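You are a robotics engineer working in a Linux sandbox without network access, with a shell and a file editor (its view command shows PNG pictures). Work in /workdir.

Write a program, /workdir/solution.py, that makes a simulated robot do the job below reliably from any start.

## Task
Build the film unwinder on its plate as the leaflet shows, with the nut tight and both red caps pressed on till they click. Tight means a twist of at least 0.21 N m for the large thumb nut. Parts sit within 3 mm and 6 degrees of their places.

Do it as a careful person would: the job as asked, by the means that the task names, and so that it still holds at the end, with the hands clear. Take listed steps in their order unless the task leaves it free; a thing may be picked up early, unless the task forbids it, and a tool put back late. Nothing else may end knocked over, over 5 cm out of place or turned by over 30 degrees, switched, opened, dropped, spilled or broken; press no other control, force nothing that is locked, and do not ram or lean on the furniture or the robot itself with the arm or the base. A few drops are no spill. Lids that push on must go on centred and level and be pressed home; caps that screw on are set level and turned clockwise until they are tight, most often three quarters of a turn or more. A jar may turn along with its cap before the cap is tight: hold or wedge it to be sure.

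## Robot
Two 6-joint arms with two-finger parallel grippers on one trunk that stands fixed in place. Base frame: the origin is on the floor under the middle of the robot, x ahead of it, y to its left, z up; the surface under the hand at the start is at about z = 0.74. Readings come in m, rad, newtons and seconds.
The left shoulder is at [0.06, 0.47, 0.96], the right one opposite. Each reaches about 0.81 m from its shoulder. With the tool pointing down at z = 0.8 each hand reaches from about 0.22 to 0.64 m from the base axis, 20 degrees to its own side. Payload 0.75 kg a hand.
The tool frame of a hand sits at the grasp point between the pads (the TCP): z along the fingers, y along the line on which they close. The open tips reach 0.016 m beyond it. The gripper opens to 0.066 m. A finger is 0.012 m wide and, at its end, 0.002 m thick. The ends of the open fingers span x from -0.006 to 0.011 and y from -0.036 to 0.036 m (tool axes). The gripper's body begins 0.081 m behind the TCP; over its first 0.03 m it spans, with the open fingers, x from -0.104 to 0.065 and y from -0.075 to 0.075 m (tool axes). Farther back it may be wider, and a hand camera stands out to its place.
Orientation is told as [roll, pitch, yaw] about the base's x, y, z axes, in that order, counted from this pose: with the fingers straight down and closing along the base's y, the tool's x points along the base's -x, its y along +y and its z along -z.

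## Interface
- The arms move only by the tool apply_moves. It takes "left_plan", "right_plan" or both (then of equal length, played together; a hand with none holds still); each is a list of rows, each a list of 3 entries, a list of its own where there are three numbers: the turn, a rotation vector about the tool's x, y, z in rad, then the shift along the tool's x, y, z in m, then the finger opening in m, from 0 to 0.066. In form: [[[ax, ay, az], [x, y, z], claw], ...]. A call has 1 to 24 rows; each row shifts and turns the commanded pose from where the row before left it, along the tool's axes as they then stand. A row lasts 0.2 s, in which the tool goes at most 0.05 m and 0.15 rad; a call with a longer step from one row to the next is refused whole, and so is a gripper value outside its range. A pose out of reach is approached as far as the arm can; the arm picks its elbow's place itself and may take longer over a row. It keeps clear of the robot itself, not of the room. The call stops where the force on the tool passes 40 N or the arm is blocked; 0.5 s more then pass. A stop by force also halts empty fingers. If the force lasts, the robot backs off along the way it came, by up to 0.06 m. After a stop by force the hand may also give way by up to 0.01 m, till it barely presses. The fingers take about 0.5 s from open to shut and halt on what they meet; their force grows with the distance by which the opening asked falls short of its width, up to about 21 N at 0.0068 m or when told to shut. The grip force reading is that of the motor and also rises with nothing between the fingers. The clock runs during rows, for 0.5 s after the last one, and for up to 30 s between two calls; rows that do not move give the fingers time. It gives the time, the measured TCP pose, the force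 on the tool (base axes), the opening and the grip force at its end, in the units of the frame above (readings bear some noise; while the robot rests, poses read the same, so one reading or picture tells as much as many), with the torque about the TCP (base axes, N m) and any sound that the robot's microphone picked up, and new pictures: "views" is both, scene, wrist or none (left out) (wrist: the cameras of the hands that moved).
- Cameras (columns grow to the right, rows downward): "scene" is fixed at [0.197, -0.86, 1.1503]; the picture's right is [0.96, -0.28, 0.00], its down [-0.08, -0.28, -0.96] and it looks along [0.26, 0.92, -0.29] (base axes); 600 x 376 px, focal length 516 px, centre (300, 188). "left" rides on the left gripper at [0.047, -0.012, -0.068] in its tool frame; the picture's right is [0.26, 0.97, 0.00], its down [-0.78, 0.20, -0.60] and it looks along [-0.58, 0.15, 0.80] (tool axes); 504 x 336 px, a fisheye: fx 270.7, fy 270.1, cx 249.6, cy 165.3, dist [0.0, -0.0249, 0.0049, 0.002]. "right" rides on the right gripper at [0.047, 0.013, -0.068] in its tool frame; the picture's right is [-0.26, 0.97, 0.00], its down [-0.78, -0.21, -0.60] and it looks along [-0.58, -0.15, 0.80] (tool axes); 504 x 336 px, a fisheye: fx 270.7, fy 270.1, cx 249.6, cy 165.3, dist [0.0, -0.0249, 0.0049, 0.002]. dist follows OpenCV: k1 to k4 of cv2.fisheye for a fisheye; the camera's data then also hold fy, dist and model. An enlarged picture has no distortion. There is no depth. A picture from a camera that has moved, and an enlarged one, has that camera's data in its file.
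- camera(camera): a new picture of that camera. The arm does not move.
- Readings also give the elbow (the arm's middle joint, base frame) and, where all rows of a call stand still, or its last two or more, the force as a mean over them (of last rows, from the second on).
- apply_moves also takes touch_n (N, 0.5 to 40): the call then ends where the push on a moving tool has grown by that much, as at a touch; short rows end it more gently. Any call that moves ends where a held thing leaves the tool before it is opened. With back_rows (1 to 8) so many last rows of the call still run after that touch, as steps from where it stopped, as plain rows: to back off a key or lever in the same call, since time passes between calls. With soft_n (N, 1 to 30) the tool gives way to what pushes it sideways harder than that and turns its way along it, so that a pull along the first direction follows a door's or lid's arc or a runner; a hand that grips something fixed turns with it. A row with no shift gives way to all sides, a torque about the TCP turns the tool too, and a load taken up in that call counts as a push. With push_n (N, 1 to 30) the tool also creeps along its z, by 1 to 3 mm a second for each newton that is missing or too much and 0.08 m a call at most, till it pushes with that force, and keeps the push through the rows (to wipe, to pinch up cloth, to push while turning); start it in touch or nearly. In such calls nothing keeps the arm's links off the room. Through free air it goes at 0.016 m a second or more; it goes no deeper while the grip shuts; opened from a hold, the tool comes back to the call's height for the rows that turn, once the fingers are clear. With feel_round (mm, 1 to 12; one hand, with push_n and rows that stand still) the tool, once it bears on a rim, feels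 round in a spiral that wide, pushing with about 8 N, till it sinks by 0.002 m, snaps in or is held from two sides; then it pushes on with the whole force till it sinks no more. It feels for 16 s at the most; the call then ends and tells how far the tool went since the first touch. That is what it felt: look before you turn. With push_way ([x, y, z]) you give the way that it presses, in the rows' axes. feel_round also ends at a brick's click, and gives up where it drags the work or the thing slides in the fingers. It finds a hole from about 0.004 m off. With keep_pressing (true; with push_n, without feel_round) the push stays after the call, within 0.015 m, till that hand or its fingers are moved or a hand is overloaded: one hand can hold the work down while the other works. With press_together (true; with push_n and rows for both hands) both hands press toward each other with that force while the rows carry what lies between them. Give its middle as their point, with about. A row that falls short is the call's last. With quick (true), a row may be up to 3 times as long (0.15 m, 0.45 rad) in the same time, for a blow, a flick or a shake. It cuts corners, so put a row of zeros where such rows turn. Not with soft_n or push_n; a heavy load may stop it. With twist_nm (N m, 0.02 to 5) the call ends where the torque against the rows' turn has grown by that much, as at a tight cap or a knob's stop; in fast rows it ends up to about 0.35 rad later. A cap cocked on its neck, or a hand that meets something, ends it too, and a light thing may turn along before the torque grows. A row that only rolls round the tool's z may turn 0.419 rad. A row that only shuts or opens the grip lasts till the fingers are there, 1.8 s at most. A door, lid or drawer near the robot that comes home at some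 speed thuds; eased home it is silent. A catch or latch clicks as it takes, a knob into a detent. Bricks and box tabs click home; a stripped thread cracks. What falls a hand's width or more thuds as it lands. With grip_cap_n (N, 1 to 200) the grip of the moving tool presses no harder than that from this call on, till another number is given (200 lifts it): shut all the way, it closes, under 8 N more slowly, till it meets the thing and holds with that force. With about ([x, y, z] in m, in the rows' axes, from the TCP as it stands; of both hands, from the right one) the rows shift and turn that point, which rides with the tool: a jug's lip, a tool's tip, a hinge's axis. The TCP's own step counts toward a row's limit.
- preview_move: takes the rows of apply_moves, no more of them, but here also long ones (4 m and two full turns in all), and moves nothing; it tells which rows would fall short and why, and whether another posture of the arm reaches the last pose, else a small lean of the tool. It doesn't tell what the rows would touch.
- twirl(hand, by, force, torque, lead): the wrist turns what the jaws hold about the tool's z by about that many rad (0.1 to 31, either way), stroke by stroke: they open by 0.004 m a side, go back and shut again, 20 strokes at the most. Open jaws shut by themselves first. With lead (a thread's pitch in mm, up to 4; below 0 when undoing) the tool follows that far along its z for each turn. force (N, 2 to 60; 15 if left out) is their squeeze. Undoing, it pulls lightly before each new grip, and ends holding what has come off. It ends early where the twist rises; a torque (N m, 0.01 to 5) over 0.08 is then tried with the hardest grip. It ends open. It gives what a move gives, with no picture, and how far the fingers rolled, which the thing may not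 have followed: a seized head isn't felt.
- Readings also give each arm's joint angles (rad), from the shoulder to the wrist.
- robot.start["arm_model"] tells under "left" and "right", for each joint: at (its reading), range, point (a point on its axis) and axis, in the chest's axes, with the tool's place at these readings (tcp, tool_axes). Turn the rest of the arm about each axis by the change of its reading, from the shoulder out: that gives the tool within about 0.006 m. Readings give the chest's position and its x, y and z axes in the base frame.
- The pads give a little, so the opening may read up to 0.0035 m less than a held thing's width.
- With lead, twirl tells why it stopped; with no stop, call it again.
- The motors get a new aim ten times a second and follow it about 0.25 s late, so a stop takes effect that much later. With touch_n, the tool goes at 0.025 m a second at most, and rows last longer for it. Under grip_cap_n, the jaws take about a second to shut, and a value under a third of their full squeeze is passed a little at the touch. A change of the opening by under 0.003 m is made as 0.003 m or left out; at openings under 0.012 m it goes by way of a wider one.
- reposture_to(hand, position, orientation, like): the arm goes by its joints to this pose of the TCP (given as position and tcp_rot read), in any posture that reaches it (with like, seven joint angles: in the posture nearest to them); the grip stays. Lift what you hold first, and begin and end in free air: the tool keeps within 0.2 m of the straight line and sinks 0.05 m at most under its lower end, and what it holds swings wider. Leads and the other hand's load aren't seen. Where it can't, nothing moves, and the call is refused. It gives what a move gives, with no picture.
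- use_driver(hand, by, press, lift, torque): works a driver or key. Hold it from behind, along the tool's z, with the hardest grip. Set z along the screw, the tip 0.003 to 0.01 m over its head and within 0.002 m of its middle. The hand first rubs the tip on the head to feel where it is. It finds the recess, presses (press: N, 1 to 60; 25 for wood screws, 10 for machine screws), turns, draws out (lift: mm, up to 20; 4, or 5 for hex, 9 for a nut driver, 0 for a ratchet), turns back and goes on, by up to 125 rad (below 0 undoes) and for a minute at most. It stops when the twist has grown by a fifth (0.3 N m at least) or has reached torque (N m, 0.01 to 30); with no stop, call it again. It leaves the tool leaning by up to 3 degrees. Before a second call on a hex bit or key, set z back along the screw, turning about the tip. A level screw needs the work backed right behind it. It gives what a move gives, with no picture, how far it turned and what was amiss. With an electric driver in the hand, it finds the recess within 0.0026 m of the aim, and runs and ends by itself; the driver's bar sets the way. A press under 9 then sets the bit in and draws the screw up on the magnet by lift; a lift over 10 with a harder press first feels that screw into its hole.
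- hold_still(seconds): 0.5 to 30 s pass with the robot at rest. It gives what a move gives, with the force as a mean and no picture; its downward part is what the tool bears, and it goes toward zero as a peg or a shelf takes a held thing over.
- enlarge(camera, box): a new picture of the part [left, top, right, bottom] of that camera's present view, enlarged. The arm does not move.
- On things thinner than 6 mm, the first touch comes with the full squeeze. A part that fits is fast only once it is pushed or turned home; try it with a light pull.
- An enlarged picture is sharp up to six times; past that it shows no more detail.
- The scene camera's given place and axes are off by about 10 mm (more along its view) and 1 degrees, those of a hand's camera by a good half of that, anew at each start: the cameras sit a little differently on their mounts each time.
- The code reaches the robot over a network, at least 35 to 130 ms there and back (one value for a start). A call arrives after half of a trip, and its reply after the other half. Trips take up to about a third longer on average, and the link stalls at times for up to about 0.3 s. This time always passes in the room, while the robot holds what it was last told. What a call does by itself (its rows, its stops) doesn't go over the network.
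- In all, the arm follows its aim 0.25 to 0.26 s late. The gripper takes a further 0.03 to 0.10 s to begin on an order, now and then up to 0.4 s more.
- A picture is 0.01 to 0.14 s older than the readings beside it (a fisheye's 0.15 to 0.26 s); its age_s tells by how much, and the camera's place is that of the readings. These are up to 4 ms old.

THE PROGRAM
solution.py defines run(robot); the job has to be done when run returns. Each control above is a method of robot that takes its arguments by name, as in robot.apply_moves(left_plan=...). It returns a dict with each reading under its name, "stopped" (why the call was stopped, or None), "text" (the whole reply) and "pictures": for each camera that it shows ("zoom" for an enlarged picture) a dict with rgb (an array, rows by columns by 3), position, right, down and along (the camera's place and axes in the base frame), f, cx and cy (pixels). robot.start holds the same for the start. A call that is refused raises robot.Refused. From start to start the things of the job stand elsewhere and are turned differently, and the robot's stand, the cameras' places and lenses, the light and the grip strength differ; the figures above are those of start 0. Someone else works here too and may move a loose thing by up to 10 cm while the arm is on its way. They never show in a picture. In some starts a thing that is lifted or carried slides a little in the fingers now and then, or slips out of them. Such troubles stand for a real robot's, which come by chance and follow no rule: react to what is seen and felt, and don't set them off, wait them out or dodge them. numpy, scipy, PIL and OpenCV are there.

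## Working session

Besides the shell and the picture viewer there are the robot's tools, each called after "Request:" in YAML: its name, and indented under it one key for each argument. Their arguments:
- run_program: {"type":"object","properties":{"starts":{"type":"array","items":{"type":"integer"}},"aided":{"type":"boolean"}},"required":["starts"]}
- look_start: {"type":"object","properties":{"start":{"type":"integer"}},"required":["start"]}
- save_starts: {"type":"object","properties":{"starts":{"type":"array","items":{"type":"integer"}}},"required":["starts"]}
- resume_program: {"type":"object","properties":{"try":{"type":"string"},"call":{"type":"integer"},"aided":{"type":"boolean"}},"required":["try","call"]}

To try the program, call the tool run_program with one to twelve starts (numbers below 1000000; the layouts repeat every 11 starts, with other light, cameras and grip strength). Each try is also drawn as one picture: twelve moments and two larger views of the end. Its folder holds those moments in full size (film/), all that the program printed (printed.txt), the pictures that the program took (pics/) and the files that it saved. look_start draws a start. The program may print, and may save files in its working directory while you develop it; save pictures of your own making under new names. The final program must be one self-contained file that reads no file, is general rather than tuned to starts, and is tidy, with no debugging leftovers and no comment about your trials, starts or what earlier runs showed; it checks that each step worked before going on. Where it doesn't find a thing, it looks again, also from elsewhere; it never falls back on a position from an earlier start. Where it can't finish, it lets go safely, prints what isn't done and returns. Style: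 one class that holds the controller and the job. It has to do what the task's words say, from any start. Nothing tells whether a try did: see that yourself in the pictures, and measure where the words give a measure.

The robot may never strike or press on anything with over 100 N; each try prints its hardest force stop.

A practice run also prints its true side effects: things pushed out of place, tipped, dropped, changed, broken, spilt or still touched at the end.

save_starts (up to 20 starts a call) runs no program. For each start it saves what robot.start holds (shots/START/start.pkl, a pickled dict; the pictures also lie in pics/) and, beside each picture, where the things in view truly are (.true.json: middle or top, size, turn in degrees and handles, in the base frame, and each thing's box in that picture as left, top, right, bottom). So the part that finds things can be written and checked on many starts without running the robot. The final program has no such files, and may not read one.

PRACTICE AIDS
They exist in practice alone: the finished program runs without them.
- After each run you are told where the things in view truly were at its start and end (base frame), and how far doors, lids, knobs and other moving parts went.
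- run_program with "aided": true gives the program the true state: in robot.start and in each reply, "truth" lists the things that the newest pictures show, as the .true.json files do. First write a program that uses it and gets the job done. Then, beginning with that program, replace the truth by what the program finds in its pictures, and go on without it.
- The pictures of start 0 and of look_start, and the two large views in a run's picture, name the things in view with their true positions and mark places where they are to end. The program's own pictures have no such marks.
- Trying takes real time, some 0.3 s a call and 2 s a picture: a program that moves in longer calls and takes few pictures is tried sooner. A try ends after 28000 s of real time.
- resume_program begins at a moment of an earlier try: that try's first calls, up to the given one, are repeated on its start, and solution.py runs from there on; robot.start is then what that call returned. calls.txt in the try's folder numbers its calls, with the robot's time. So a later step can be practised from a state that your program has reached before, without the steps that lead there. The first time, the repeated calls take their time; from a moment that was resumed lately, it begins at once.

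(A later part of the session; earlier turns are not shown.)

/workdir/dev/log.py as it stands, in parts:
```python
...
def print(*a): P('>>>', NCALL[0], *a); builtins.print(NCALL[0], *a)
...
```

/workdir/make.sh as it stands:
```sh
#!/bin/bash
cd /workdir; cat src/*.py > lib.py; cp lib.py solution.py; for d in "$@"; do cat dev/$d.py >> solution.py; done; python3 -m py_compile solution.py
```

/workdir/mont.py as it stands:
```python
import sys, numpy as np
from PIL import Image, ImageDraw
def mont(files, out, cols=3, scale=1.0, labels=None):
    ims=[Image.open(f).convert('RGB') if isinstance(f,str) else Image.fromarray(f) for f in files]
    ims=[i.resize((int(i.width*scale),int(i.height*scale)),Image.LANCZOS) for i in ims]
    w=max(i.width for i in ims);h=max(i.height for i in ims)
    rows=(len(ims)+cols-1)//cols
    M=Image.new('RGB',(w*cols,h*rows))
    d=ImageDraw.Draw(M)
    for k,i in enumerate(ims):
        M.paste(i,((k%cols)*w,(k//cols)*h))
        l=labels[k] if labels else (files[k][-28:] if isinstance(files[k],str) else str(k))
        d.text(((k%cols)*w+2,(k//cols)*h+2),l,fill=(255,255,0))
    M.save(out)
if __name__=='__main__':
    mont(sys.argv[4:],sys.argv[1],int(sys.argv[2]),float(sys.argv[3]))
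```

Request:
run_program:
  starts: [73001,73006]

```text
start 73001: the program ran to its end; ended at 387 s after 386 calls; force stops 0; side effects: none; picture: runs/035_start73001/film.png
truly, at the start (base frame, m): brake washer middle [0.537, 0.033, 0.744], turned -77.0 degrees; roll hub middle [0.281, -0.255, 0.756], turned 80.0 degrees; guard film roll middle [0.323, 0.079, 0.755], turned -94.0 degrees; clamp disc middle [0.278, -0.118, 0.747], turned -156.0 degrees; black guide roller middle [0.321, -0.008, 0.762], turned 78.0 degrees; white guide roller middle [0.484, -0.299, 0.762], turned 29.0 degrees; large thumb nut middle [0.583, -0.062, 0.747], turned -56.0 degrees; red end cap middle [0.394, -0.083, 0.747], turned 139.0 degrees; red end cap middle [0.409, -0.269, 0.747], turned -51.0 degrees; yellow lead middle [0.326, 0.179, 0.743]; yellow plug middle [0.451, 0.157, 0.746], turned 90.0 degrees; yellow plug middle [0.451, 0.201, 0.746], turned 90.0 degrees; blue lead middle [0.326, 0.267, 0.743]; blue plug middle [0.451, 0.245, 0.746], turned 90.0 degrees; red tape gun middle [0.409, -0.421, 0.769], turned 10.0 degrees; blue plug middle [0.451, 0.289, 0.746], turned 90.0 degrees
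truly, at the end (base frame, m): brake washer middle [0.481, -0.07, 0.752], turned -87.0 degrees; roll hub middle [0.48, -0.07, 0.772], turned 78.0 degrees; guard film roll middle [0.48, -0.07, 0.774], turned -102.0 degrees; clamp disc middle [0.48, -0.07, 0.796], turned -176.0 degrees; black guide roller middle [0.321, -0.008, 0.762], turned 78.0 degrees; white guide roller middle [0.484, -0.299, 0.762], turned 29.0 degrees; large thumb nut middle [0.48, -0.07, 0.818], turned -72.0 degrees; red end cap middle [0.394, -0.083, 0.747], turned 139.0 degrees; red end cap middle [0.409, -0.269, 0.747], turned -51.0 degrees; red lead middle [0.326, 0.355, 0.743]; blue lead middle [0.326, 0.267, 0.743]; red tape gun middle [0.409, -0.421, 0.769], turned 10.0 degrees; yellow lead middle [0.326, 0.179, 0.743]; red plug middle [0.451, 0.377, 0.746], turned 90.0 degrees; white plug middle [0.451, 0.421, 0.746], turned 90.0 degrees; blue plug middle [0.451, 0.245, 0.746], turned 90.0 degrees
truly, parts that move: brown carton left bottom flap turns from 90 (shut) to 0 (open) degrees: 0 at the start, 0 to 0 on the way, 0 at the end; brown carton left wall turns from 90 (shut) to 0 (open) degrees: 2 at the start, 2 to 2 on the way, 2 at the end
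320 Mishap: the thumb nut is not where it was seen.
329 Mishap: the thumb nut is not where it was seen.
338 Mishap: the thumb nut is not where it was seen.
347 Mishap: the thumb nut is not where it was seen.
356 Mishap: the thumb nut is not where it was seen.
365 Mishap: the thumb nut is not where it was seen.
374 Mishap: the thumb nut is not where it was seen.
383 Mishap: the thumb nut is not where it was seen.
383 Giving up: the thumb nut is not where it was seen. Not fitted: thumb nut, white roller, black roller, red cap, red cap.

start 73006: the program ran to its end; ended at 801 s after 709 calls; force stops 0; side effects: none; picture: runs/035_start73006/film.png
truly, at the start (base frame, m): brake washer middle [0.648, -0.139, 0.744], turned 5.0 degrees; roll hub middle [0.372, -0.259, 0.756], turned -97.0 degrees; guard film roll middle [0.306, 0.059, 0.755], turned 111.0 degrees; clamp disc middle [0.41, -0.114, 0.747], turned -60.0 degrees; black guide roller middle [0.505, -0.245, 0.762], turned -79.0 degrees; white guide roller middle [0.272, -0.209, 0.762], turned -142.0 degrees; large thumb nut middle [0.469, 0.017, 0.747], turned -141.0 degrees; red end cap middle [0.421, 0.08, 0.747], turned 132.0 degrees; red end cap middle [0.319, -0.09, 0.747], turned -132.0 degrees; yellow lead middle [0.376, 0.179, 0.743]; yellow plug middle [0.501, 0.157, 0.746], turned 90.0 degrees; yellow plug middle [0.501, 0.201, 0.746], turned 90.0 degrees; blue lead middle [0.376, 0.267, 0.743]; blue plug middle [0.501, 0.245, 0.746], turned 90.0 degrees; blue plug middle [0.501, 0.289, 0.746], turned 90.0 degrees; red lead middle [0.376, 0.355, 0.743]
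truly, at the end (base frame, m): roll hub middle [0.529, -0.07, 0.772], turned -12.0 degrees; guard film roll middle [0.528, -0.07, 0.774], turned 76.0 degrees; clamp disc middle [0.53, -0.069, 0.796], turned -60.0 degrees; black guide roller middle [0.497, -0.167, 0.77], turned -70.0 degrees; white guide roller middle [0.562, -0.167, 0.77], turned -160.0 degrees; large thumb nut middle [0.53, -0.07, 0.81], turned -140.0 degrees; red end cap middle [0.497, -0.167, 0.801], turned 63.0 degrees; red end cap middle [0.563, -0.167, 0.801], turned -122.0 degrees; red lead middle [0.376, 0.355, 0.743]; blue lead middle [0.376, 0.267, 0.743]; red tape gun middle [0.459, -0.421, 0.769], turned 10.0 degrees; yellow lead middle [0.376, 0.179, 0.743]; brown carton left bottom flap middle [0.33, -0.585, 0.748], turned to 0.0 degrees (shut 90.0, open 0.0); red plug middle [0.501, 0.333, 0.746], turned 90.0 degrees; red plug middle [0.501, 0.377, 0.746], turned 90.0 degrees; blue plug middle [0.501, 0.289, 0.746], turned 90.0 degrees
truly, parts that move: brown carton left bottom flap turns from 90 (shut) to 0 (open) degrees: 0 at the start, 0 to 0 on the way, 0 at the end; brown carton left wall turns from 90 (shut) to 0 (open) degrees: 2 at the start, 2 to 2 on the way, 2 at the end; brown carton left top flap turns from 90 (shut) to 0 (open) degrees: 0 at the start, 0 to 0 on the way, 0 at the end
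591 Mishap: the red cap is not where it was seen.
706 The film unwinder is built.
```

```bash
cd /workdir; d=runs/034_start73006; grep -n enlarge $d/calls.txt | sed -n 14,28p | tr '\n' ';'; echo; ls $d/pics/*.png | xargs -n1 basename | sed -n 14,28p | tr '\n' ' '; echo; ls $d/film; python3 mont.py v/a.png 4 0.6 $(ls $d/pics/*.png | sed -n 19,26p); cat $d/pics/088_zoom.json | head -30; sed -n 72,110p $d/calls.txt | tr '\n' ';'
```

```text
45:45 49.1 s enlarge;48:48 52.1 s enlarge;53:53 68.0 s enlarge;57:57 71.8 s enlarge;73:73 87.2 s enlarge;75:75 88.4 s enlarge;112:112 121.6 s enlarge;116:116 125.0 s enlarge;130:130 139.1 s enlarge;132:132 140.3 s enlarge;161:161 163.7 s enlarge;165:165 168.5 s enlarge;169:169 171.7 s enlarge;183:183 185.1 s enlarge;185:185 186.3 s enlarge;
042_zoom.png 045_zoom.png 049_zoom.png 052_zoom.png 056_zoom.png 063_zoom.png 067_zoom.png 086_zoom.png 088_zoom.png 131_zoom.png 135_zoom.png 151_zoom.png 153_zoom.png 185_zoom.png 190_zoom.png 
00_0s.png
01_38s.png
02_78s.png
03_100s.png
04_143s.png
05_198s.png
06_272s.png
07_380s.png
08_528s.png
09_618s.png
10_723s.png
11_814s.png
{"position": [0.4519, -0.0713, 0.8834], "right": [0.1404, 0.9766, 0.1631], "down": [0.4297, -0.2084, 0.8786], "along": [0.892, -0.0532, -0.4489], "f": 615.9, "cx": 254.9, "cy": 375.0, "age_s": 0.153}72 87.1 s hold_still;73 87.2 s enlarge;74 88.3 s hold_still;75 88.4 s enlarge;76 89.2 s apply_moves;77 90.0 s apply_moves;78 90.8 s apply_moves;79 91.6 s apply_moves;80 92.4 s apply_moves;81 93.2 s apply_moves;82 94.0 s apply_moves;83 94.8 s apply_moves;84 95.5 s apply_moves;85 96.3 s apply_moves;86 97.1 s apply_moves;87 97.9 s apply_moves;88 98.7 s apply_moves;89 99.5 s apply_moves;90 100.2 s apply_moves;91 101.0 s apply_moves;92 101.8 s apply_moves;93 102.6 s apply_moves;94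 103.4 s apply_moves;95 104.4 s apply_moves;96 105.2 s apply_moves;97 106.0 s apply_moves;98 106.7 s apply_moves;99 107.5 s apply_moves;100 108.3 s apply_moves;101 109.1 s apply_moves;102 109.8 s apply_moves;103 110.6 s apply_moves;104 111.4 s apply_moves;105 112.2 s apply_moves;106 113.0 s apply_moves;107 113.8 s apply_moves;108 115.5 s apply_moves;109 116.3 s reposture_to;110 120.5 s apply_moves;
```

View /workdir/v/a.png

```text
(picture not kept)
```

```bash
cd /workdir; awk '/ADVANCE 48/{f=1} f' runs/035_start73006/log.txt | head -75 | cut -c1-190
```

```text
ADVANCE 48 brake washer
[48-48 t=52] plan  ('brake washer', 'right', [0.53, 0.0, 2.62, 0.9, 0.15], None)
      g 49 l to [464.   -5.4 930. ] miss [-1.3  2.8 -2.6  6.2  6.9  1.3] lead [  1.4 -45.7  19.7  -6.6 -11.2   2.7] q3 0.52 F [ 3.1 -4.4 -2.9] edges [-32.2   8.2]
      g 50 l to [ 270.  350. 1000.] miss [ 1.8  1.  -1.2 17.9 26.   3.7] lead [-8.  -6.   4.5 -9.2 11.7 -3. ] q3 2.16 F [ 6.4 -4.5  0.8] edges [-32.2   8.2]
      g 51 r to [ 610.9 -200.3  870. ] miss [ 1.7 -5.4  1.8  1.6 -8.8 -2.6] lead [ -5.7  -2.4   7.2   2.4  -7.  -11.1] q3 1.19 F [-13.2  -4.4   0.6] edges [-31.6   3.7]
    fit 53 brake washer share 0.99 n 119 moved [-1.   0.4  1.4 -2.3 -4.2 -0. ] tilt [-4.2  2.3]
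[51-53 t=68] measure  
      g 54 r to [ 650.1 -149.2  796.6] miss [ 1.  -2.1  3.3  5.4 -8.5 -9.6] lead [ -2.6 -13.   44.3   0.7 -30.5  -6.8] q3 0.75 F [1.  0.3 3.5] edges [-31.6  -2.2]
      c 55 ask [ 0.9 -1.7 -2.1] got [ 0.2 -3.7 -7.8] at [118.9 -33.7  22.5] F [ 7.5  4.2 -0.2] lead [ -4.8 -32.9  34.5  -2.3 -21.4  -6.3] w 56.1
[54-55 t=71] settle True [ 1.   1.6  3.1  2.3 -8.3  1.2]
    fit 57 brake washer share 0.97 n 117 moved [-0.1  0.4  1.1 -1.1 -3.5 -0. ] tilt [-3.5  1.1]
[55-57 t=72] measure  
      c 58 ask [ 0.7  1.7 -1.8] got [ 0.3  0.2 -2.5] at [119.4 -33.7  20.1] F [-5.  -3.2  3.4] lead [  1.8  -2.7  20.2  -2.7 -20.2  -7.4] w 56.1
[57-59 t=74] settle True [ 0.5  0.6 -0.9 -3.  -3.4  3.5]
      c 60 ask [ 0.3  0.4 -6. ] got [-1.7 -0.3 -6.8] at [117.6 -32.6  12.9] F [-15.7  -6.6   3. ] lead [  1.1  -3.1  18.4   1.6 -29.8 -12. ] w 56.1
      c 61 ask [ 1.3  0.5 -6. ] got [ 1.9  0.6 -6.8] at [119.6 -32.    6.2] F [-16.3  -7.4   4.1] lead [  0.3  -4.6  17.8   4.2 -23.7 -16. ] w 56.1
      c 62 ask [ 0.2  0.1 -4.2] got [ 2.   0.8 -1.9] at [121.5 -31.1   4.3] F [6.2 2.3 2.6] lead [ 0.6  0.5 11.  -0.8 -9.4 -0.5] w 56.1
      c 63 ask [-1.  -0.3 -3.3] got [-1.6 -0.2 -1.8] at [119.9 -31.3   2.5] F [-7.5 -2.5  2.6] lead [ 1.2  5.4  5.6 -6.2 -4.8  2.3] w 56.1
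      c 64 ask [-0.1 -0.2 -2.4] got [-1.2 -0.6 -4.8] at [118.7 -31.9  -2.2] F [-19.8  -9.2   5.7] lead [  1.4   2.    5.8 -11.1  -7.8   0.7] w 56.1
[59-64 t=78] lower True [ 1.1  0.2  0.  -2.1 -4.8  4.1]
[64-65 t=78] settle True [ 0.7  0.   0.  -0.8 -3.6  2.2]
[65-66 t=80] grip  width 38.0 force 21.1
      g 67 r to [ 649.8 -148.9  850.3] miss [  0.4  -1.   14.3   6.2 -18.2  -1.3] lead [ -0.4 -68.1  41.   -5.1 -18.   -2.3] q3 0.70 F [-1.8 -0.4 -5.3] edges [-44.4  -1.4]
      g 68 r to [ 649.4 -147.9  845.5] miss [-0.7 -0.7  2.  -1.  -1.2  0.1] lead [ -0.6 -53.4  25.1  -6.  -14.6  -3.3] q3 0.68 F [-3.2 -1.7 -5.6] edges [-44.4  -1.4]
      g 69 r to [530.8 -75.7 850.3] miss [ -2.    0.2   1.6  -1.9   6.7 -12.2] lead [ 3.  -2.9  8.5 -3.5  5.4  6.1] q3 1.18 F [-1.9 -2.8  0.6] edges [-44.4  -1.4]
[69-70 t=86] settle True [ 0.2  0.6 -2.1 -1.2 -4.1 -6.9]
    plate 72 right share 0.80 n 188 moved [-0.   0.   1.   2.   0.6 -1.2]
    fit 74 brake washer share 0.97 n 101 moved [ 0.1 -0.2  0.3 -9.2 -2.6 -0. ] tilt [7.1 6.8]
[72-74 t=88] gauge True 
[74-75 t=89] settle True [ 0.6  0.1 -1.6  4.4 -5.2 -4.2]
      c 76 ask [ 0.2  0.  -2.5] got [-0.3 -1.3 -2. ] at [-0.8 33.6 77.6] F [3.8 3.1 2.2] lead [  2.2  -0.6  13.   -6.2 -10.5   7.9] w 38.0
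      c 77 ask [ 0.4  0.7 -2.5] got [-0.1  0.2 -0.5] at [-0.9 33.9 77.1] F [3.9 4.2 2.9] lead [  2.1   3.9  12.1  -8.3 -15.5  11.3] w 38.0
      c 78 ask [ 0.5  0.6 -2.5] got [ 0.1 -0.  -1.8] at [-0.8 33.8 75.3] F [-1.9 -1.2  3.6] lead [  2.5   6.6   9.9  -9.6 -17.3  10.9] w 38.0
      c 79 ask [ 0.4  0.6 -2.5] got [-0.4 -0.  -4.5] at [-1.3 33.8 70.8] F [-5.  -6.2  2.2] lead [  2.    3.8   9.8 -10.7 -20.6  13.2] w 38.0
      c 80 ask [ 0.7  0.6 -2.5] got [ 1.2  2.1 -1.3] at [-0.1 36.  69.5] F [-3.5 -4.6  2.6] lead [  2.6   4.6  11.6 -15.6 -15.8  16.9] w 38.0
      c 81 ask [ 0.  -0.5 -2.5] got [1.3 0.1 0.3] at [ 1.2 36.1 69.8] F [0.9 1.8 4.4] lead [  2.1   7.   14.4 -10.1 -16.2  13.9] w 38.0
      c 82 ask [-0.6 -0.6 -2.5] got [-0.2 -0.6 -2.5] at [ 1.  35.5 67.3] F [2.4 2.2 2.7] lead [ 2.3  9.1  8.4 -4.1 -7.4  7.9] w 38.0
      c 83 ask [-0.5 -0.2 -2.5] got [-0.9  0.4 -1.4] at [ 0.1 35.9 65.9] F [-3.6 -3.9  1.3] lead [ 2.2 12.  -1.2 -4.1 -0.6  4.9] w 38.0
      c 84 ask [-0.1 -0.4 -2.5] got [-0.9 -1.  -4.9] at [-0.7 34.9 61. ] F [-8.7 -9.2  1.3] lead [ 1.9  8.6 -1.9 -8.1 -2.1  1.8] w 38.0
      c 85 ask [ 0.3  0.1 -2.5] got [ 0.2 -0.2 -2.3] at [-0.5 34.6 58.7] F [-7.7 -6.6  1.7] lead [  2.1   8.5  -0.3  -9.9 -10.8  11. ] w 38.0
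      c 86 ask [ 0.2  0.1 -2.5] got [ 0.5 -0.2 -4. ] at [ 0.  34.4 54.8] F [-6.1 -6.6  2.3] lead [ 2.   5.4  8.  -5.4 -9.6  5.4] w 38.0
      c 87 ask [-0.   0.2 -2.5] got [ 0.4  1.5 -0.3] at [ 0.4 35.9 54.5] F [2.4 3.  2.7] lead [ 2.2  9.2  7.1 -8.2 -4.6  9.2] w 38.0
      c 88 ask [-0.2 -0.4 -2.5] got [-0.4 -0.9 -2.4] at [ 0.  35.  52.1] F [-0.5  0.3  2.7] lead [ 1.7 10.9  3.5 -3.8 -3.4  6.1] w 38.0
      c 89 ask [-0.   0.  -2.5] got [-0.3 -0.7 -2.5] at [-0.3 34.3 49.6] F [-1.4 -1.5  2.6] lead [ 2.   9.9  4.8 -4.4 -8.   4.8] w 38.0
      c 90 ask [ 0.1  0.3 -1.5] got [ 0.4  0.4 -0.8] at [ 0.1 34.7 48.8] F [1.4 0.9 3.6] lead [ 2.3 11.1  4.5 -4.1 -7.2  5.9] w 38.0
      c 91 ask [-0.   0.1 -1.5] got [-0.3 -0.1 -1.9] at [-0.2 34.6 46.9] F [0.  0.  2.7] lead [ 1.4 10.3  3.7 -0.3 -7.5  1.8] w 38.0
[75-91 t=101] lower True [0.2 0.4 0.1 2.5 1.3 1.7]
      c 92 ask [ 0.  0. -5.] got [ 0.1 -0.3 -4.1] at [-0.1 34.2 42.7] F [-0.6 -1.9  2.7] lead [ -2.   11.4   5.5  -4.4 -11.2   4.7] w 38.0
      c 93 ask [-0.  0. -5.] got [ 0.   0.1 -5.2] at [-0.  34.4 37.5] F [2.4 2.9 3.2] lead [ -0.4  11.7   4.5 -10.7  -7.6  11.1] w 38.0
      c 94 ask [-0.  0. -5.] got [ 0.2 -0.2 -4.9] at [ 0.1 34.2 32.6] F [3.7 2.9 3.6] lead [ 3.7 13.4 -0.7 -3.4 -1.7  3.6] w 38.0
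      c 95 ask [-0.  0. -5.] got [-0.1  0.5 -5.5] at [-0.  34.8 27. ] F [ -9.1 -10.3   1.9] lead [ 3.  11.5 -6.8 -4.1 -1.8  5.2] w 38.0
      c 96 ask [-0. -0. -5.] got [ 0.2 -0.3 -3.2] at [ 0.2 34.4 23.8] F [-5.6 -6.9  4.6] lead [ 3.9 14.5 -5.3 -8.9 -6.5 14.9] w 38.0
      c 97 ask [-0.  0. -5.] got [-0.2  0.  -5.5] at [-0.1 34.5 18.3] F [-7.5 -7.7  3.8] lead [  3.9  12.9  -3.2 -11.9  -8.8  21.3] w 38.0
      c 98 ask [-0.  0. -5.] got [ 0.4 -0.1 -5.3] at [ 0.4 34.4 13.1] F [-3.1 -3.   3.7] lead [  3.6  10.6   7.8  -8.5 -11.4  10.2] w 38.0
      c 99 ask [-0.  0. -5.] got [-0.2  0.2 -5. ] at [ 0.1 34.6  8.1] F [-2.4 -3.7  3.5] lead [  3.4  10.5   8.2  -9.8 -11.9  10.2] w 38.0
      c 100 ask [-0.  0. -5.] got [ 0.1 -0.  -4.3] at [ 0.2 34.6  3.8] F [1.9 1.6 2.1] lead [  3.2  12.    7.3  -7.9 -11.8   5.3] w 38.0
      c 101 ask [-0.   0.  -3.9] got [-0.1  0.3 -2.9] at [ 0.2 34.8  0.9] F [-1.5 -0.4  6.7] lead [  2.3  13.8   6.9  -6.2 -12.9   2.9] w 38.0
      c 102 ask [-0.  -0.  -2.4] got [ 0.5  0.7 -0.4] at [ 0.7 35.5  0.5] F [-5.8 -6.1  8.2] lead [ 2.9 18.6 -5.1 -5.6 -6.5 10.6] w 38.0
      c 103 ask [-0.1 -0.1 -2.2] got [ 0.1  0.1 -0.1] at [ 0.8 35.6  0.4] F [-7.8 -8.   9.4] lead [ 2.9 23.6 -8.3 -0.4  0.2 11.5] w 38.0
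[91-104 t=112] lower False [-1.1 -1.  -4.4 -1.   5.  -4.8]
[75-104 t=112] work_down True ('brake washer', array([ 0.9, 35.6,  0.4]))
[67-104 t=112] thread_on  
[104-105 t=113] let_go  
      g 106 r to [530.2 -72.2 798.3] miss [-0.9  1.4 -4.6 -9.4  0.   7.2] lead [  2.7 -32.5  -6.4  -6.2   4.9   1.7] q3 1.21 F [ 5.2  4.1 -5.4] edges [-40.2  12.4]
    fit 108 brake washer share 0.93 n 99 moved [ 0.5  0.5  0.4  3.6 -0.7  0. ] tilt [-0.7 -3.6]
[106-108 t=115] inspect True ('brake washer', array([ 0.5, 35.6,  0.4]))
ADVANCE 108 brake washer
ADVANCE 108 roll hub
[108-108 t=115] plan  ('roll hub', 'right', [0.3, 0.0, 1.12, -0.75, 0.75], None)
      g 109 r to [531.1 -73.6 870. ] miss [-0.   1.3 -3.8 -1.5  6.1  0.7] lead [  3.3 -29.4 -14.9  -1.3   6.9  -1.1] q3 1.18 F [-0.5 -0.4 -5.6] edges [-36.4  12.4]
      g 110 r to [ 352.3 -243.8  870. ] miss [ -3.1  -4.2  -6.  -11.3  20.   -4.6] lead [ -6.3 -27.6  11.6   7.9   7.7  -2.9] q3 1.98 F [ 6.2  7.2 -3.6] edges [-33.3  12.4]
    fit 112 roll hub share 0.98 n 126 moved [ 1.7  0.1 -0.7  4.1  2.1  0. ] tilt [ 2.1 -4.1]
[110-112 t=120] measure  
      g 113 r to [ 374.4 -262.7  818.5] miss [ 2.4  1.4 -0.4  4.3 -8.6 -8. ] lead [-4.3 17.1  2.2 -9.2 -3.8 10.7] q3 2.03 F [0.8 1.5 3.7] edges [-33.3  14. ]
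      c 114 ask [ 2.   1.1 -5.1] got [ 1.1 -0.8 -7.2] at [-157.4 -159.4   47. ] F [-5.2 -4.7  3.9] lead [-3.6 11.4 -7.  -6.3 -7.1  9.7] w 42.0
```

```bash
cd /workdir; cat > solution.py <<'E'
def run(robot):
    s = robot.start
    print({k: s[k] for k in s if k.startswith('right_') or k in ('stopped', 'clock')})
E
```

```text
(no output)
```

Request:
resume_program:
  try: "034_start73006"
  call: 107

```text
start 73006: the program ran to its end; ended at 114 s after 0 calls; force stops 1, the hardest at 40 N; side effects: none; picture: runs/036_start73006/film.png
truly, at the start (base frame, m): brake washer middle [0.648, -0.139, 0.744], turned 5.0 degrees; roll hub middle [0.372, -0.259, 0.756], turned -97.0 degrees; guard film roll middle [0.306, 0.059, 0.755], turned 111.0 degrees; clamp disc middle [0.41, -0.114, 0.747], turned -60.0 degrees; black guide roller middle [0.505, -0.245, 0.762], turned -79.0 degrees; white guide roller middle [0.272, -0.209, 0.762], turned -142.0 degrees; large thumb nut middle [0.469, 0.017, 0.747], turned -141.0 degrees; red end cap middle [0.421, 0.08, 0.747], turned 132.0 degrees; red end cap middle [0.319, -0.09, 0.747], turned -132.0 degrees; yellow lead middle [0.376, 0.179, 0.743]; yellow plug middle [0.501, 0.157, 0.746], turned 90.0 degrees; yellow plug middle [0.501, 0.201, 0.746], turned 90.0 degrees; blue lead middle [0.376, 0.267, 0.743]; blue plug middle [0.501, 0.245, 0.746], turned 90.0 degrees; blue plug middle [0.501, 0.289, 0.746], turned 90.0 degrees; red lead middle [0.376, 0.355, 0.743]
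truly, at the end (base frame, m): brake washer middle [0.53, -0.069, 0.752], turned -38.0 degrees; roll hub middle [0.372, -0.259, 0.756], turned -97.0 degrees; guard film roll middle [0.306, 0.059, 0.755], turned 111.0 degrees; clamp disc middle [0.41, -0.114, 0.747], turned -60.0 degrees; black guide roller middle [0.505, -0.245, 0.762], turned -79.0 degrees; white guide roller middle [0.272, -0.209, 0.762], turned -142.0 degrees; large thumb nut middle [0.469, 0.017, 0.747], turned -141.0 degrees; red end cap middle [0.421, 0.08, 0.747], turned 132.0 degrees; red end cap middle [0.319, -0.09, 0.747], turned -132.0 degrees; yellow plug middle [0.501, 0.157, 0.746], turned 90.0 degrees; yellow plug middle [0.501, 0.201, 0.746], turned 90.0 degrees; red lead middle [0.376, 0.355, 0.743]; yellow lead middle [0.376, 0.179, 0.743]; blue lead middle [0.376, 0.267, 0.743]; unwinder leaflet middle [0.82, -0.19, 0.873], turned -100.0 degrees; blue plug middle [0.501, 0.245, 0.746], turned 90.0 degrees
truly, parts that move: brown carton left bottom flap turns from 90 (shut) to 0 (open) degrees: 0 at the start, 0 to 0 on the way, 0 at the end
{'stopped': 'stopped in row 1 (right hand): the force on the tool passed its limit at 40 N (the readings are from after the stop); the commanded pose is now the measured one', 'clock': 113.8, 'right_position': [0.5296, -0.0765, 0.7657], 'right_tcp_rot': [0.051, -0.494, 0.056], 'right_wrist_force': [-1.0, 0.2, -0.8], 'right_mean force': [-2.91, -2.78, 10.21], 'right_moment': [-0.03, 0.02, 0.07], 'right_opening': 0.0485, 'right_grip_force': 0.0, 'right_joint angles': [0.789, 0.92, 0.0, 1.185, -0.461, 0.675, 1.028], 'right_elbow': [0.254, -0.275, 1.0942]}
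```

Request:
resume_program:
  try: "034_start73006"
  call: 106

```text
start 73006: the program ran to its end; ended at 113 s after 0 calls; force stops 0; side effects: uw brake is still touched; picture: runs/037_start73006/film.png
truly, at the start (base frame, m): brake washer middle [0.648, -0.139, 0.744], turned 5.0 degrees; roll hub middle [0.372, -0.259, 0.756], turned -97.0 degrees; guard film roll middle [0.306, 0.059, 0.755], turned 111.0 degrees; clamp disc middle [0.41, -0.114, 0.747], turned -60.0 degrees; black guide roller middle [0.505, -0.245, 0.762], turned -79.0 degrees; white guide roller middle [0.272, -0.209, 0.762], turned -142.0 degrees; large thumb nut middle [0.469, 0.017, 0.747], turned -141.0 degrees; red end cap middle [0.421, 0.08, 0.747], turned 132.0 degrees; red end cap middle [0.319, -0.09, 0.747], turned -132.0 degrees; yellow lead middle [0.376, 0.179, 0.743]; yellow plug middle [0.501, 0.157, 0.746], turned 90.0 degrees; yellow plug middle [0.501, 0.201, 0.746], turned 90.0 degrees; blue lead middle [0.376, 0.267, 0.743]; blue plug middle [0.501, 0.245, 0.746], turned 90.0 degrees; blue plug middle [0.501, 0.289, 0.746], turned 90.0 degrees; red lead middle [0.376, 0.355, 0.743]
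truly, at the end (base frame, m): brake washer middle [0.53, -0.069, 0.752], turned -38.0 degrees; roll hub middle [0.372, -0.259, 0.756], turned -97.0 degrees; guard film roll middle [0.306, 0.059, 0.755], turned 111.0 degrees; clamp disc middle [0.41, -0.114, 0.747], turned -60.0 degrees; black guide roller middle [0.505, -0.245, 0.762], turned -79.0 degrees; white guide roller middle [0.272, -0.209, 0.762], turned -142.0 degrees; large thumb nut middle [0.469, 0.017, 0.747], turned -141.0 degrees; red end cap middle [0.421, 0.08, 0.747], turned 132.0 degrees; red end cap middle [0.319, -0.09, 0.747], turned -132.0 degrees; yellow plug middle [0.501, 0.157, 0.746], turned 90.0 degrees; yellow plug middle [0.501, 0.201, 0.746], turned 90.0 degrees; red lead middle [0.376, 0.355, 0.743]; yellow lead middle [0.376, 0.179, 0.743]; blue lead middle [0.376, 0.267, 0.743]; unwinder leaflet middle [0.82, -0.19, 0.873], turned -100.0 degrees; blue plug middle [0.501, 0.245, 0.746], turned 90.0 degrees
truly, parts that move: brown carton left bottom flap turns from 90 (shut) to 0 (open) degrees: 0 at the start, 0 to 0 on the way, 0 at the end
{'stopped': None, 'clock': 113.0, 'right_position': [0.5286, -0.0746, 0.7653], 'right_tcp_rot': [0.057, -0.494, 0.047], 'right_wrist_force': [-3.7, -2.1, 11.0], 'right_moment': [0.11, 0.22, 0.04], 'right_opening': 0.038, 'right_grip_force': 21.9, 'right_joint angles': [0.791, 0.923, 0.0, 1.183, -0.461, 0.675, 1.038], 'right_elbow': [0.253, -0.2741, 1.0939]}
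```

Request:
resume_program:
  try: "034_start73006"
  call: 105

```text
start 73006: the program ran to its end; ended at 112 s after 0 calls; force stops 0; side effects: uw brake is still touched; picture: runs/038_start73006/film.png
truly, at the start (base frame, m): brake washer middle [0.648, -0.139, 0.744], turned 5.0 degrees; roll hub middle [0.372, -0.259, 0.756], turned -97.0 degrees; guard film roll middle [0.306, 0.059, 0.755], turned 111.0 degrees; clamp disc middle [0.41, -0.114, 0.747], turned -60.0 degrees; black guide roller middle [0.505, -0.245, 0.762], turned -79.0 degrees; white guide roller middle [0.272, -0.209, 0.762], turned -142.0 degrees; large thumb nut middle [0.469, 0.017, 0.747], turned -141.0 degrees; red end cap middle [0.421, 0.08, 0.747], turned 132.0 degrees; red end cap middle [0.319, -0.09, 0.747], turned -132.0 degrees; yellow lead middle [0.376, 0.179, 0.743]; yellow plug middle [0.501, 0.157, 0.746], turned 90.0 degrees; yellow plug middle [0.501, 0.201, 0.746], turned 90.0 degrees; blue lead middle [0.376, 0.267, 0.743]; blue plug middle [0.501, 0.245, 0.746], turned 90.0 degrees; blue plug middle [0.501, 0.289, 0.746], turned 90.0 degrees; red lead middle [0.376, 0.355, 0.743]
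truly, at the end (base frame, m): brake washer middle [0.53, -0.069, 0.752], turned -38.0 degrees; roll hub middle [0.372, -0.259, 0.756], turned -97.0 degrees; guard film roll middle [0.306, 0.059, 0.755], turned 111.0 degrees; clamp disc middle [0.41, -0.114, 0.747], turned -60.0 degrees; black guide roller middle [0.505, -0.245, 0.762], turned -79.0 degrees; white guide roller middle [0.272, -0.209, 0.762], turned -142.0 degrees; large thumb nut middle [0.469, 0.017, 0.747], turned -141.0 degrees; red end cap middle [0.421, 0.08, 0.747], turned 132.0 degrees; red end cap middle [0.319, -0.09, 0.747], turned -132.0 degrees; yellow plug middle [0.501, 0.157, 0.746], turned 90.0 degrees; yellow plug middle [0.501, 0.201, 0.746], turned 90.0 degrees; red lead middle [0.376, 0.355, 0.743]; yellow lead middle [0.376, 0.179, 0.743]; blue lead middle [0.376, 0.267, 0.743]; unwinder leaflet middle [0.82, -0.19, 0.873], turned -100.0 degrees; blue plug middle [0.501, 0.245, 0.746], turned 90.0 degrees
truly, parts that move: brown carton left bottom flap turns from 90 (shut) to 0 (open) degrees: 0 at the start, 0 to 0 on the way, 0 at the end
{'stopped': None, 'clock': 112.2, 'right_position': [0.5286, -0.0746, 0.7653], 'right_tcp_rot': [0.057, -0.494, 0.049], 'right_wrist_force': [-16.7, -16.0, 12.7], 'right_moment': [0.32, 0.04, 0.19], 'right_opening': 0.038, 'right_grip_force': 21.9, 'right_joint angles': [0.791, 0.922, 0.0, 1.183, -0.459, 0.674, 1.037], 'right_elbow': [0.253, -0.2741, 1.0939]}
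```

Request:
resume_program:
  try: "034_start73006"
  call: 103

```text
start 73006: the program ran to its end; ended at 111 s after 0 calls; force stops 0; side effects: uw brake is still touched; picture: runs/039_start73006/film.png
truly, at the start (base frame, m): brake washer middle [0.648, -0.139, 0.744], turned 5.0 degrees; roll hub middle [0.372, -0.259, 0.756], turned -97.0 degrees; guard film roll middle [0.306, 0.059, 0.755], turned 111.0 degrees; clamp disc middle [0.41, -0.114, 0.747], turned -60.0 degrees; black guide roller middle [0.505, -0.245, 0.762], turned -79.0 degrees; white guide roller middle [0.272, -0.209, 0.762], turned -142.0 degrees; large thumb nut middle [0.469, 0.017, 0.747], turned -141.0 degrees; red end cap middle [0.421, 0.08, 0.747], turned 132.0 degrees; red end cap middle [0.319, -0.09, 0.747], turned -132.0 degrees; yellow lead middle [0.376, 0.179, 0.743]; yellow plug middle [0.501, 0.157, 0.746], turned 90.0 degrees; yellow plug middle [0.501, 0.201, 0.746], turned 90.0 degrees; blue lead middle [0.376, 0.267, 0.743]; blue plug middle [0.501, 0.245, 0.746], turned 90.0 degrees; blue plug middle [0.501, 0.289, 0.746], turned 90.0 degrees; red lead middle [0.376, 0.355, 0.743]
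truly, at the end (base frame, m): brake washer middle [0.53, -0.069, 0.752], turned -38.0 degrees; roll hub middle [0.372, -0.259, 0.756], turned -97.0 degrees; guard film roll middle [0.306, 0.059, 0.755], turned 111.0 degrees; clamp disc middle [0.41, -0.114, 0.747], turned -60.0 degrees; black guide roller middle [0.505, -0.245, 0.762], turned -79.0 degrees; white guide roller middle [0.272, -0.209, 0.762], turned -142.0 degrees; large thumb nut middle [0.469, 0.017, 0.747], turned -141.0 degrees; red end cap middle [0.421, 0.08, 0.747], turned 132.0 degrees; red end cap middle [0.319, -0.09, 0.747], turned -132.0 degrees; yellow plug middle [0.501, 0.157, 0.746], turned 90.0 degrees; yellow plug middle [0.501, 0.201, 0.746], turned 90.0 degrees; red lead middle [0.376, 0.355, 0.743]; yellow lead middle [0.376, 0.179, 0.743]; blue lead middle [0.376, 0.267, 0.743]; unwinder leaflet middle [0.82, -0.19, 0.873], turned -100.0 degrees; blue plug middle [0.501, 0.245, 0.746], turned 90.0 degrees
truly, parts that move: brown carton left bottom flap turns from 90 (shut) to 0 (open) degrees: 0 at the start, 0 to 0 on the way, 0 at the end
{'stopped': None, 'clock': 110.6, 'right_position': [0.5284, -0.0748, 0.7654], 'right_tcp_rot': [0.064, -0.494, 0.049], 'right_wrist_force': [0.7, 2.1, 7.8], 'right_moment': [-0.35, 0.29, -0.16], 'right_opening': 0.038, 'right_grip_force': 22.0, 'right_joint angles': [0.789, 0.918, 0.0, 1.192, -0.457, 0.665, 1.035], 'right_elbow': [0.253, -0.2751, 1.0949]}
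```

```bash
cd /workdir; ./make.sh; wc -l solution.py
```

```text
1613 solution.py
```

```bash
cd /workdir; rm -rf runs/03[36789]_* runs/031_*; cat dev/t_fit.py; echo ------; cat dev/reg.py; echo -----; cat dev/mkreg.py; ls reg | head; ls reg | wc -l; awk '/ADVANCE 3[0-9][0-9] thumb/{f=1} f' runs/035_start73001/log.txt | grep -v " [cg] " | head -30 | cut -c1-170
```

```text
import sys; sys.path.insert(0,'/workdir')
import pickle, numpy as np, cv2, glob, time
from lib import *
from mont import mont
np.set_printoptions(linewidth=200,suppress=True,precision=1)
K={'brake washer':WASHER,'roll hub':HUB,'guard film roll':ROLL,'clamp disc':DISC,'large thumb nut':NUT,'white guide roller':WHITE_ROLLER,'black guide roller':BLACK_ROLLER,'red end cap':CAP}
rng=np.random.default_rng(0)
def draw(v,k,fr):
    im=np.uint8(v.image).copy()
    for pts,*_ in part_edges(k,carried(inverse(fr),v.camera[:3,3]),False):
        for p in project(v,carried(fr,pts)): cv2.circle(im,tuple(np.int32(p)),2,(0,255,0),-1)
    return im
res={n:[] for n in K}; ims={n:[] for n in K}
for f in sorted(glob.glob('runs/00[89]_*/views.pkl')):
  views,plate,s,truth=pickle.load(open(f,'rb'))
  if plate is None: continue
  for v in views:
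    if v.tag not in K: continue
    v.image=np.float32(v.image); k=K[v.tag]
    c=find_parts([v],k,(v.truth['centre'][0]-.09,v.truth['centre'][0]+.09,v.truth['centre'][1]-.09,v.truth['centre'][1]+.09))
    P=c[0][1] if c else pose((*v.truth['centre'][:2],TABLE))
    out=[];t=time.time()
    for d in ([0,0],[3,3],[-4,2],[1,-4]):
        g=nudged(P,np.r_[np.array(d)*MM,0,0,0,0])
        fit=fit_part(v,k,g,[.01,.01,.003,.015,.015,.001],.007,lambda p:behind_fingers(v,p))
        out.append(np.r_[(fit.frame[:3,3]-(*v.truth['centre'][:2],TABLE))*1e3,fit.share*100,fit.count,fit.frame[:2,2]*1e3])
    out=np.array(out); res[v.tag].append(f"{f[9:16]} sc {c[0][0] if c else 0:.2f} d {(P[:2,3]-v.truth['centre'][:2])*1e3} {out[0]} spread {np.ptp(out[:,:4],axis=0)} t{(time.time()-t)/4:.2f}")
    ims[v.tag].append(cv2.resize(draw(v,k,fit.frame),(300,300),interpolation=cv2.INTER_AREA))
for n in K: print(n); print('\n'.join(res[n]))
mont([i for n in K for i in ims[n][1:7]],'v/a.png',6,1)
------
"""python3 dev/reg.py [wb] : refits all stored tasks, lists the weak ones"""
import sys, glob, time; sys.path.insert(0,'/workdir/dev')
from show import *
from multiprocessing import Pool
np.set_printoptions(linewidth=200, suppress=True, precision=1)
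REF = np.array([.655, 1, 1.26]) * 140
def prep(v):
    v.image = np.float32(v.image)
    if not getattr(v, 'balanced', False): v.image = np.float32(np.minimum(v.image * REF / 140 * v.bench[1] / v.bench, 255))
    return v
def refit(v):
    t = v.task; kind = K[t['kind']]
    def hidden(points):
        h = behind_fingers(v, points)
        foot = np.r_[t['seat'][:2], .7485]; h |= behind_cylinder(v.camera[:3, 3] - foot, points - foot, 4.5 * MM, 0, .054 if 'roller' in kind.name or 'cap' in kind.name else .065)
        for n, f in t['others']:
            to = inverse(f); h |= behind_part(K[n], carried(to, v.camera[:3, 3]), carried(to, points), 1.5 * MM)
        return h
    fits = []
    for g, reach in [(g, reach) for g in t['guesses'][:(9 if t['held'] else 3)] for reach in (t['span'], 0)]:
        fits.append(fit_part(v, kind, g, t['spread'], reach, hidden))
        if fits[-1].share > .83: break
    return max(fits, key=lambda e: e.share * min(e.count, 60))
def one(f):
    cv2.setNumThreads(1); out = []
    for v in pickle.load(open(f, 'rb')):
        fit = refit(prep(v)); t = v.task
        out.append((v.run, v.call, t['kind'], 'held' if t['held'] else 'post' if t['span'] < .006 else 'bench', fit.share, fit.count, gap(fit.frame, t['guesses'][0]) * 1e3, gap(fit.frame, v.fit[2]) * 1e3))
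    return out
if __name__ == '__main__':
    t0 = time.time(); R = sum(Pool(2).map(one, sorted(glob.glob('/workdir/reg/*.pkl'))), [])
    for k in K:
        print(k.ljust(13), ' | '.join(m + ' ' + ' '.join('%2d' % round(100 * s) for s in np.percentile([r[4] for r in R if r[2] == k and r[3] == m] or [0], (0, 10, 30, 50))) for m in ('bench', 'held', 'post')))
    for r in R:
        if r[4] < .72 or r[5] < 40 or np.linalg.norm(r[7][:3]) > 1: print(r[0], r[1], r[2], r[3], '%.2f %d' % r[4:6], r[6][:5], 'vs old', r[7][:5])
    print('%.0f s' % (time.time() - t0))
-----
"""Collects fit tasks of runs into reg/RUN.pkl (compact)."""
import sys, glob, os; sys.path.insert(0,'/workdir/dev')
from show import *
os.makedirs('/workdir/reg', exist_ok=True)
for r in sorted(glob.glob('/workdir/runs/' + sys.argv[1])):
    V = pickle.load(open(r + '/views.pkl', 'rb')); out = []; last = {}
    bench = {}
    for hand in HANDS:
        bench[hand] = np.mean([np.median(v.image[::4, ::4][tinted(v.image[::4, ::4], BENCH)], axis=0) for v in [v for v in V if v.arm.hand == hand][:2]], axis=0)
    for v in V:
        if not hasattr(v, 'task'): continue
        key = (v.task['kind'], v.task['held'], v.task['span']); last[key] = last.get(key, 0) + 1
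        if last[key] > 3: continue
        out.append(SimpleNamespace(image=v.image, camera=v.camera, tool=v.tool, focal=v.focal, centre=v.centre, opening=v.opening, task=v.task, call=v.call, fit=getattr(v, 'fit', None), bench=bench[v.arm.hand], balanced=hasattr(v, 'exposure'), run=os.path.basename(r), covers=[]))
    pickle.dump(out, open(f'/workdir/reg/{os.path.basename(r)}.pkl', 'wb')); print(r, len(out))
024_start28.pkl
024_start29.pkl
024_start30.pkl
024_start31.pkl
024_start32.pkl
024_start33.pkl
024_start34.pkl
024_start35.pkl
024_start36.pkl
024_start37.pkl
11
ADVANCE 316 thumb nut
stroke {'hand': 'right', 'lean': np.float64(0.15), 'first': np.float64(2.4), 'last': np.float64(-0.75), 'merit': np.float64(1.91)}
    fit 320 thumb nut share 0.08 n 6 moved [ 3.4 -5.4 -1.4  0.4 -1.  -0. ] tilt [7.  3.5]
    fit 320 thumb nut share 0.22 n 16 moved [ 1.  -2.6  3.6 -1.1 -1.2 -0. ] tilt [6.8 5.1]
>>> 320 Mishap: the thumb nut is not where it was seen.
[320-321 t=296] recover  
ADVANCE 321 thumb nut
    fit 326 thumb nut share 1.00 n 72 moved [-0.1 -0.5  0.1 -0.9 -2.3  0. ] tilt [-2.3  0.9]
[324-326 t=302] inspect True ('thumb nut', array([-0.1, 34.5, 63.6]))
[321-326 t=302] search  
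ADVANCE 326 thumb nut
stroke {'hand': 'right', 'lean': np.float64(0.15), 'first': np.float64(2.4), 'last': np.float64(-0.75), 'merit': np.float64(1.91)}
    fit 329 thumb nut share 0.24 n 17 moved [ 1.4 -2.4 -3.   3.  -0.5  0. ] tilt [-2.8 -2.1]
    fit 329 thumb nut share 0.17 n 12 moved [-0.4 -0.1  0.4 -0.3  1.1  0. ] tilt [-1.2  1.2]
>>> 329 Mishap: the thumb nut is not where it was seen.
[329-330 t=308] recover  
ADVANCE 330 thumb nut
    fit 335 thumb nut share 1.00 n 72 moved [-0.1 -0.5 -0.1 -0.2 -0.5  0. ] tilt [-0.5  0.2]
[333-335 t=314] inspect True ('thumb nut', array([-0.1, 34.5, 63.4]))
[330-335 t=314] search  
ADVANCE 335 thumb nut
stroke {'hand': 'right', 'lean': np.float64(0.15), 'first': np.float64(2.4), 'last': np.float64(-0.75), 'merit': np.float64(1.91)}
    fit 338 thumb nut share 0.26 n 19 moved [ 1.3 -2.2 -3.3  3.3  0.2 -0. ] tilt [-0.3 -3.2]
    fit 338 thumb nut share 0.18 n 13 moved [-0.5  0.1  0.3 -0.1  1.   0. ] tilt [0.5 0.3]
>>> 338 Mishap: the thumb nut is not where it was seen.
[338-339 t=320] recover  
ADVANCE 339 thumb nut
    fit 344 thumb nut share 1.00 n 72 moved [-0.  -0.5  0.1 -0.3 -2.3  0. ] tilt [-2.3  0.3]
[342-344 t=326] inspect True ('thumb nut', array([-0. , 34.5, 63.6]))
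[339-344 t=326] search  
```

```bash
cd /workdir; nproc; rm reg/*; sed -i 's/if last\[key\] > 3: continue/if last[key] > 6: continue/' dev/mkreg.py; python3 dev/mkreg.py '0[23][2569]_*' | wc -l; time python3 dev/reg.py > v/reg0.txt; cat v/reg0.txt | cut -c1-150
```

```text
2
38
brake washer  bench  0 98 98 98 | held 90 92 95 97 | post 88 89 91 92
roll hub      bench 11 90 96 99 | held 90 93 96 97 | post 15 78 82 86
film roll     bench 83 88 92 93 | held 73 79 83 85 | post  0 83 87 89
clamp disc    bench  0 83 87 92 | held 75 79 82 86 | post 66 71 74 76
thumb nut     bench  0 93 100 100 | held 94 96 97 99 | post  0 96 97 100
white roller  bench 93 98 99 99 | held 83 93 94 95 | post 81 84 87 88
black roller  bench 85 97 98 99 | held 87 90 93 95 | post 84 88 92 93
red cap       bench  0 93 95 97 | held 40 84 93 94 | post 81 89 91 93
026_start51 189 film roll post 0.00 0 [0. 0. 0. 0. 0.] vs old [  0.   0. -49.   0.   0.]
026_start52 135 roll hub post 0.15 17 [  0.1   0.3  -1.  -13.7   6.3] vs old [-0.   0.  -0.7 -3.8  4.7]
026_start52 258 clamp disc bench 0.00 0 [0. 0. 0. 0. 0.] vs old [0. 0. 0. 0. 0.]
026_start52 322 clamp disc post 0.67 60 [ 0.1  0.6 -0.6 -0.1 -3.8] vs old [ 0.  0.  0.  0. -0.]
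026_start54 57 brake washer bench 0.00 0 [0. 0. 0. 0. 0.] vs old [0. 0. 0. 0. 0.]
026_start55 316 thumb nut bench 0.69 50 [ -1.1   0.3  -0.7  -0.9 -10. ] vs old [ 0.   0.   0.   0.3 -0.1]
026_start55 586 red cap bench 0.00 0 [0. 0. 0. 0. 0.] vs old [0. 0. 0. 0. 0.]
026_start56 116 roll hub bench 0.15 19 [ 1.1 -1.1 -1.7  2.   5.5] vs old [ 0.  -0.4 -0.4 -1.   0.1]
026_start58 270 clamp disc post 0.66 59 [ 0.5  0.2  0.1  3.2 -1.3] vs old [-0.   0.  -0.  -0.2 -0. ]
026_start58 278 thumb nut bench 0.00 0 [0. 0. 0. 0. 0.] vs old [0. 0. 0. 0. 0.]
029_start101 112 roll hub bench 0.11 14 [-0.5 -1.3 -1.  -0.5 -0.8] vs old [-1.7  2.1 -0.8  0.4 -0.3]
029_start101 511 white roller held 0.83 105 [ 0.1  0.3  0.1 -8.  14.4] vs old [-1.2 -0.   0.5  0.5 19.4]
029_start1111 262 clamp disc post 0.72 64 [ 0.5  0.8 -0.6  0.1 -0.7] vs old [-0.  -0.  -0.  -0.2  0.2]
029_start1111 305 thumb nut post 0.00 0 [0. 0. 0. 0. 0.] vs old [0. 0. 0. 0. 0.]
029_start1111 311 thumb nut post 0.00 0 [0. 0. 0. 0. 0.] vs old [0. 0. 0. 0. 0.]
029_start1212 57 brake washer bench 0.00 0 [0. 0. 0. 0. 0.] vs old [0. 0. 0. 0. 0.]
029_start707 228 clamp disc bench 0.00 0 [0. 0. 0. 0. 0.] vs old [0. 0. 0. 0. 0.]
029_start808 588 red cap held 0.42 54 [  1.   -0.2  -0.8 -47.2  23.5] vs old [-0.  -0.1  0.  -7.4  4.2]
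029_start808 594 red cap held 0.40 51 [  1.1   0.2  -0.6 -43.2 -17.1] vs old [ 0.  -0.   0.   1.5 -2. ]
029_start909 227 clamp disc bench 0.00 0 [0. 0. 0. 0. 0.] vs old [0. 0. 0. 0. 0.]
032_start2002 117 roll hub bench 0.22 28 [ 1.4 -1.5  0.5 -0.7 -0.3] vs old [-0.   0.   0.2 -0.6  0.3]
032_start2004 231 clamp disc bench 0.00 0 [0. 0. 0. 0. 0.] vs old [0. 0. 0. 0. 0.]
032_start2009 60 brake washer bench 0.00 0 [0. 0. 0. 0. 0.] vs old [0. 0. 0. 0. 0.]
032_start2009 294 clamp disc post 0.72 64 [-0.3 -0.3 -1.1 -3.9 -1. ] vs old [ 0.  -0.  -0.  -0.  -0.1]
032_start2010 666 red cap held 0.71 64 [-0.6  0.9 -0.2  7.5  4.1] vs old [ 0.  -0.   0.  -1.1 -1. ]
032_start2011 57 brake washer bench 0.00 0 [0. 0. 0. 0. 0.] vs old [0. 0. 0. 0. 0.]
032_start2012 267 clamp disc post 0.68 60 [ 0.5  0.4 -0.4  1.1 -2.5] vs old [ 0.   0.  -0.   0.1  0.1]
035_start73001 320 thumb nut bench 0.19 14 [ 1.  -2.6  3.6 -1.1 -1.6] vs old [ 0.  -0.   0.   0.  -0.4]
035_start73001 329 thumb nut bench 0.24 17 [ 1.4 -2.4 -3.   3.1 -0.4] vs old [-0.   0.  -0.   0.1  0. ]
035_start73001 338 thumb nut bench 0.28 20 [ 1.2 -2.1 -3.7  2.4 -0.1] vs old [-0.1  0.1 -0.4 -0.9 -0.3]
035_start73001 347 thumb nut bench 0.29 21 [ 0.6 -1.5 -5.9 -3.5 -5.2] vs old [-0.1  0.3 -0.9 -3.5 -4.8]
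035_start73006 260 clamp disc post 0.70 62 [ 0.6  0.8 -0.2  0.5 -1.4] vs old [ 0.   0.  -0.   0.2  0.1]
035_start73006 591 red cap bench 0.00 0 [0. 0. 0. 0. 0.] vs old [0. 0. 0. 0. 0.]
40 s
real	0m39.975s
user	1m14.639s
sys	0m1.196s
```

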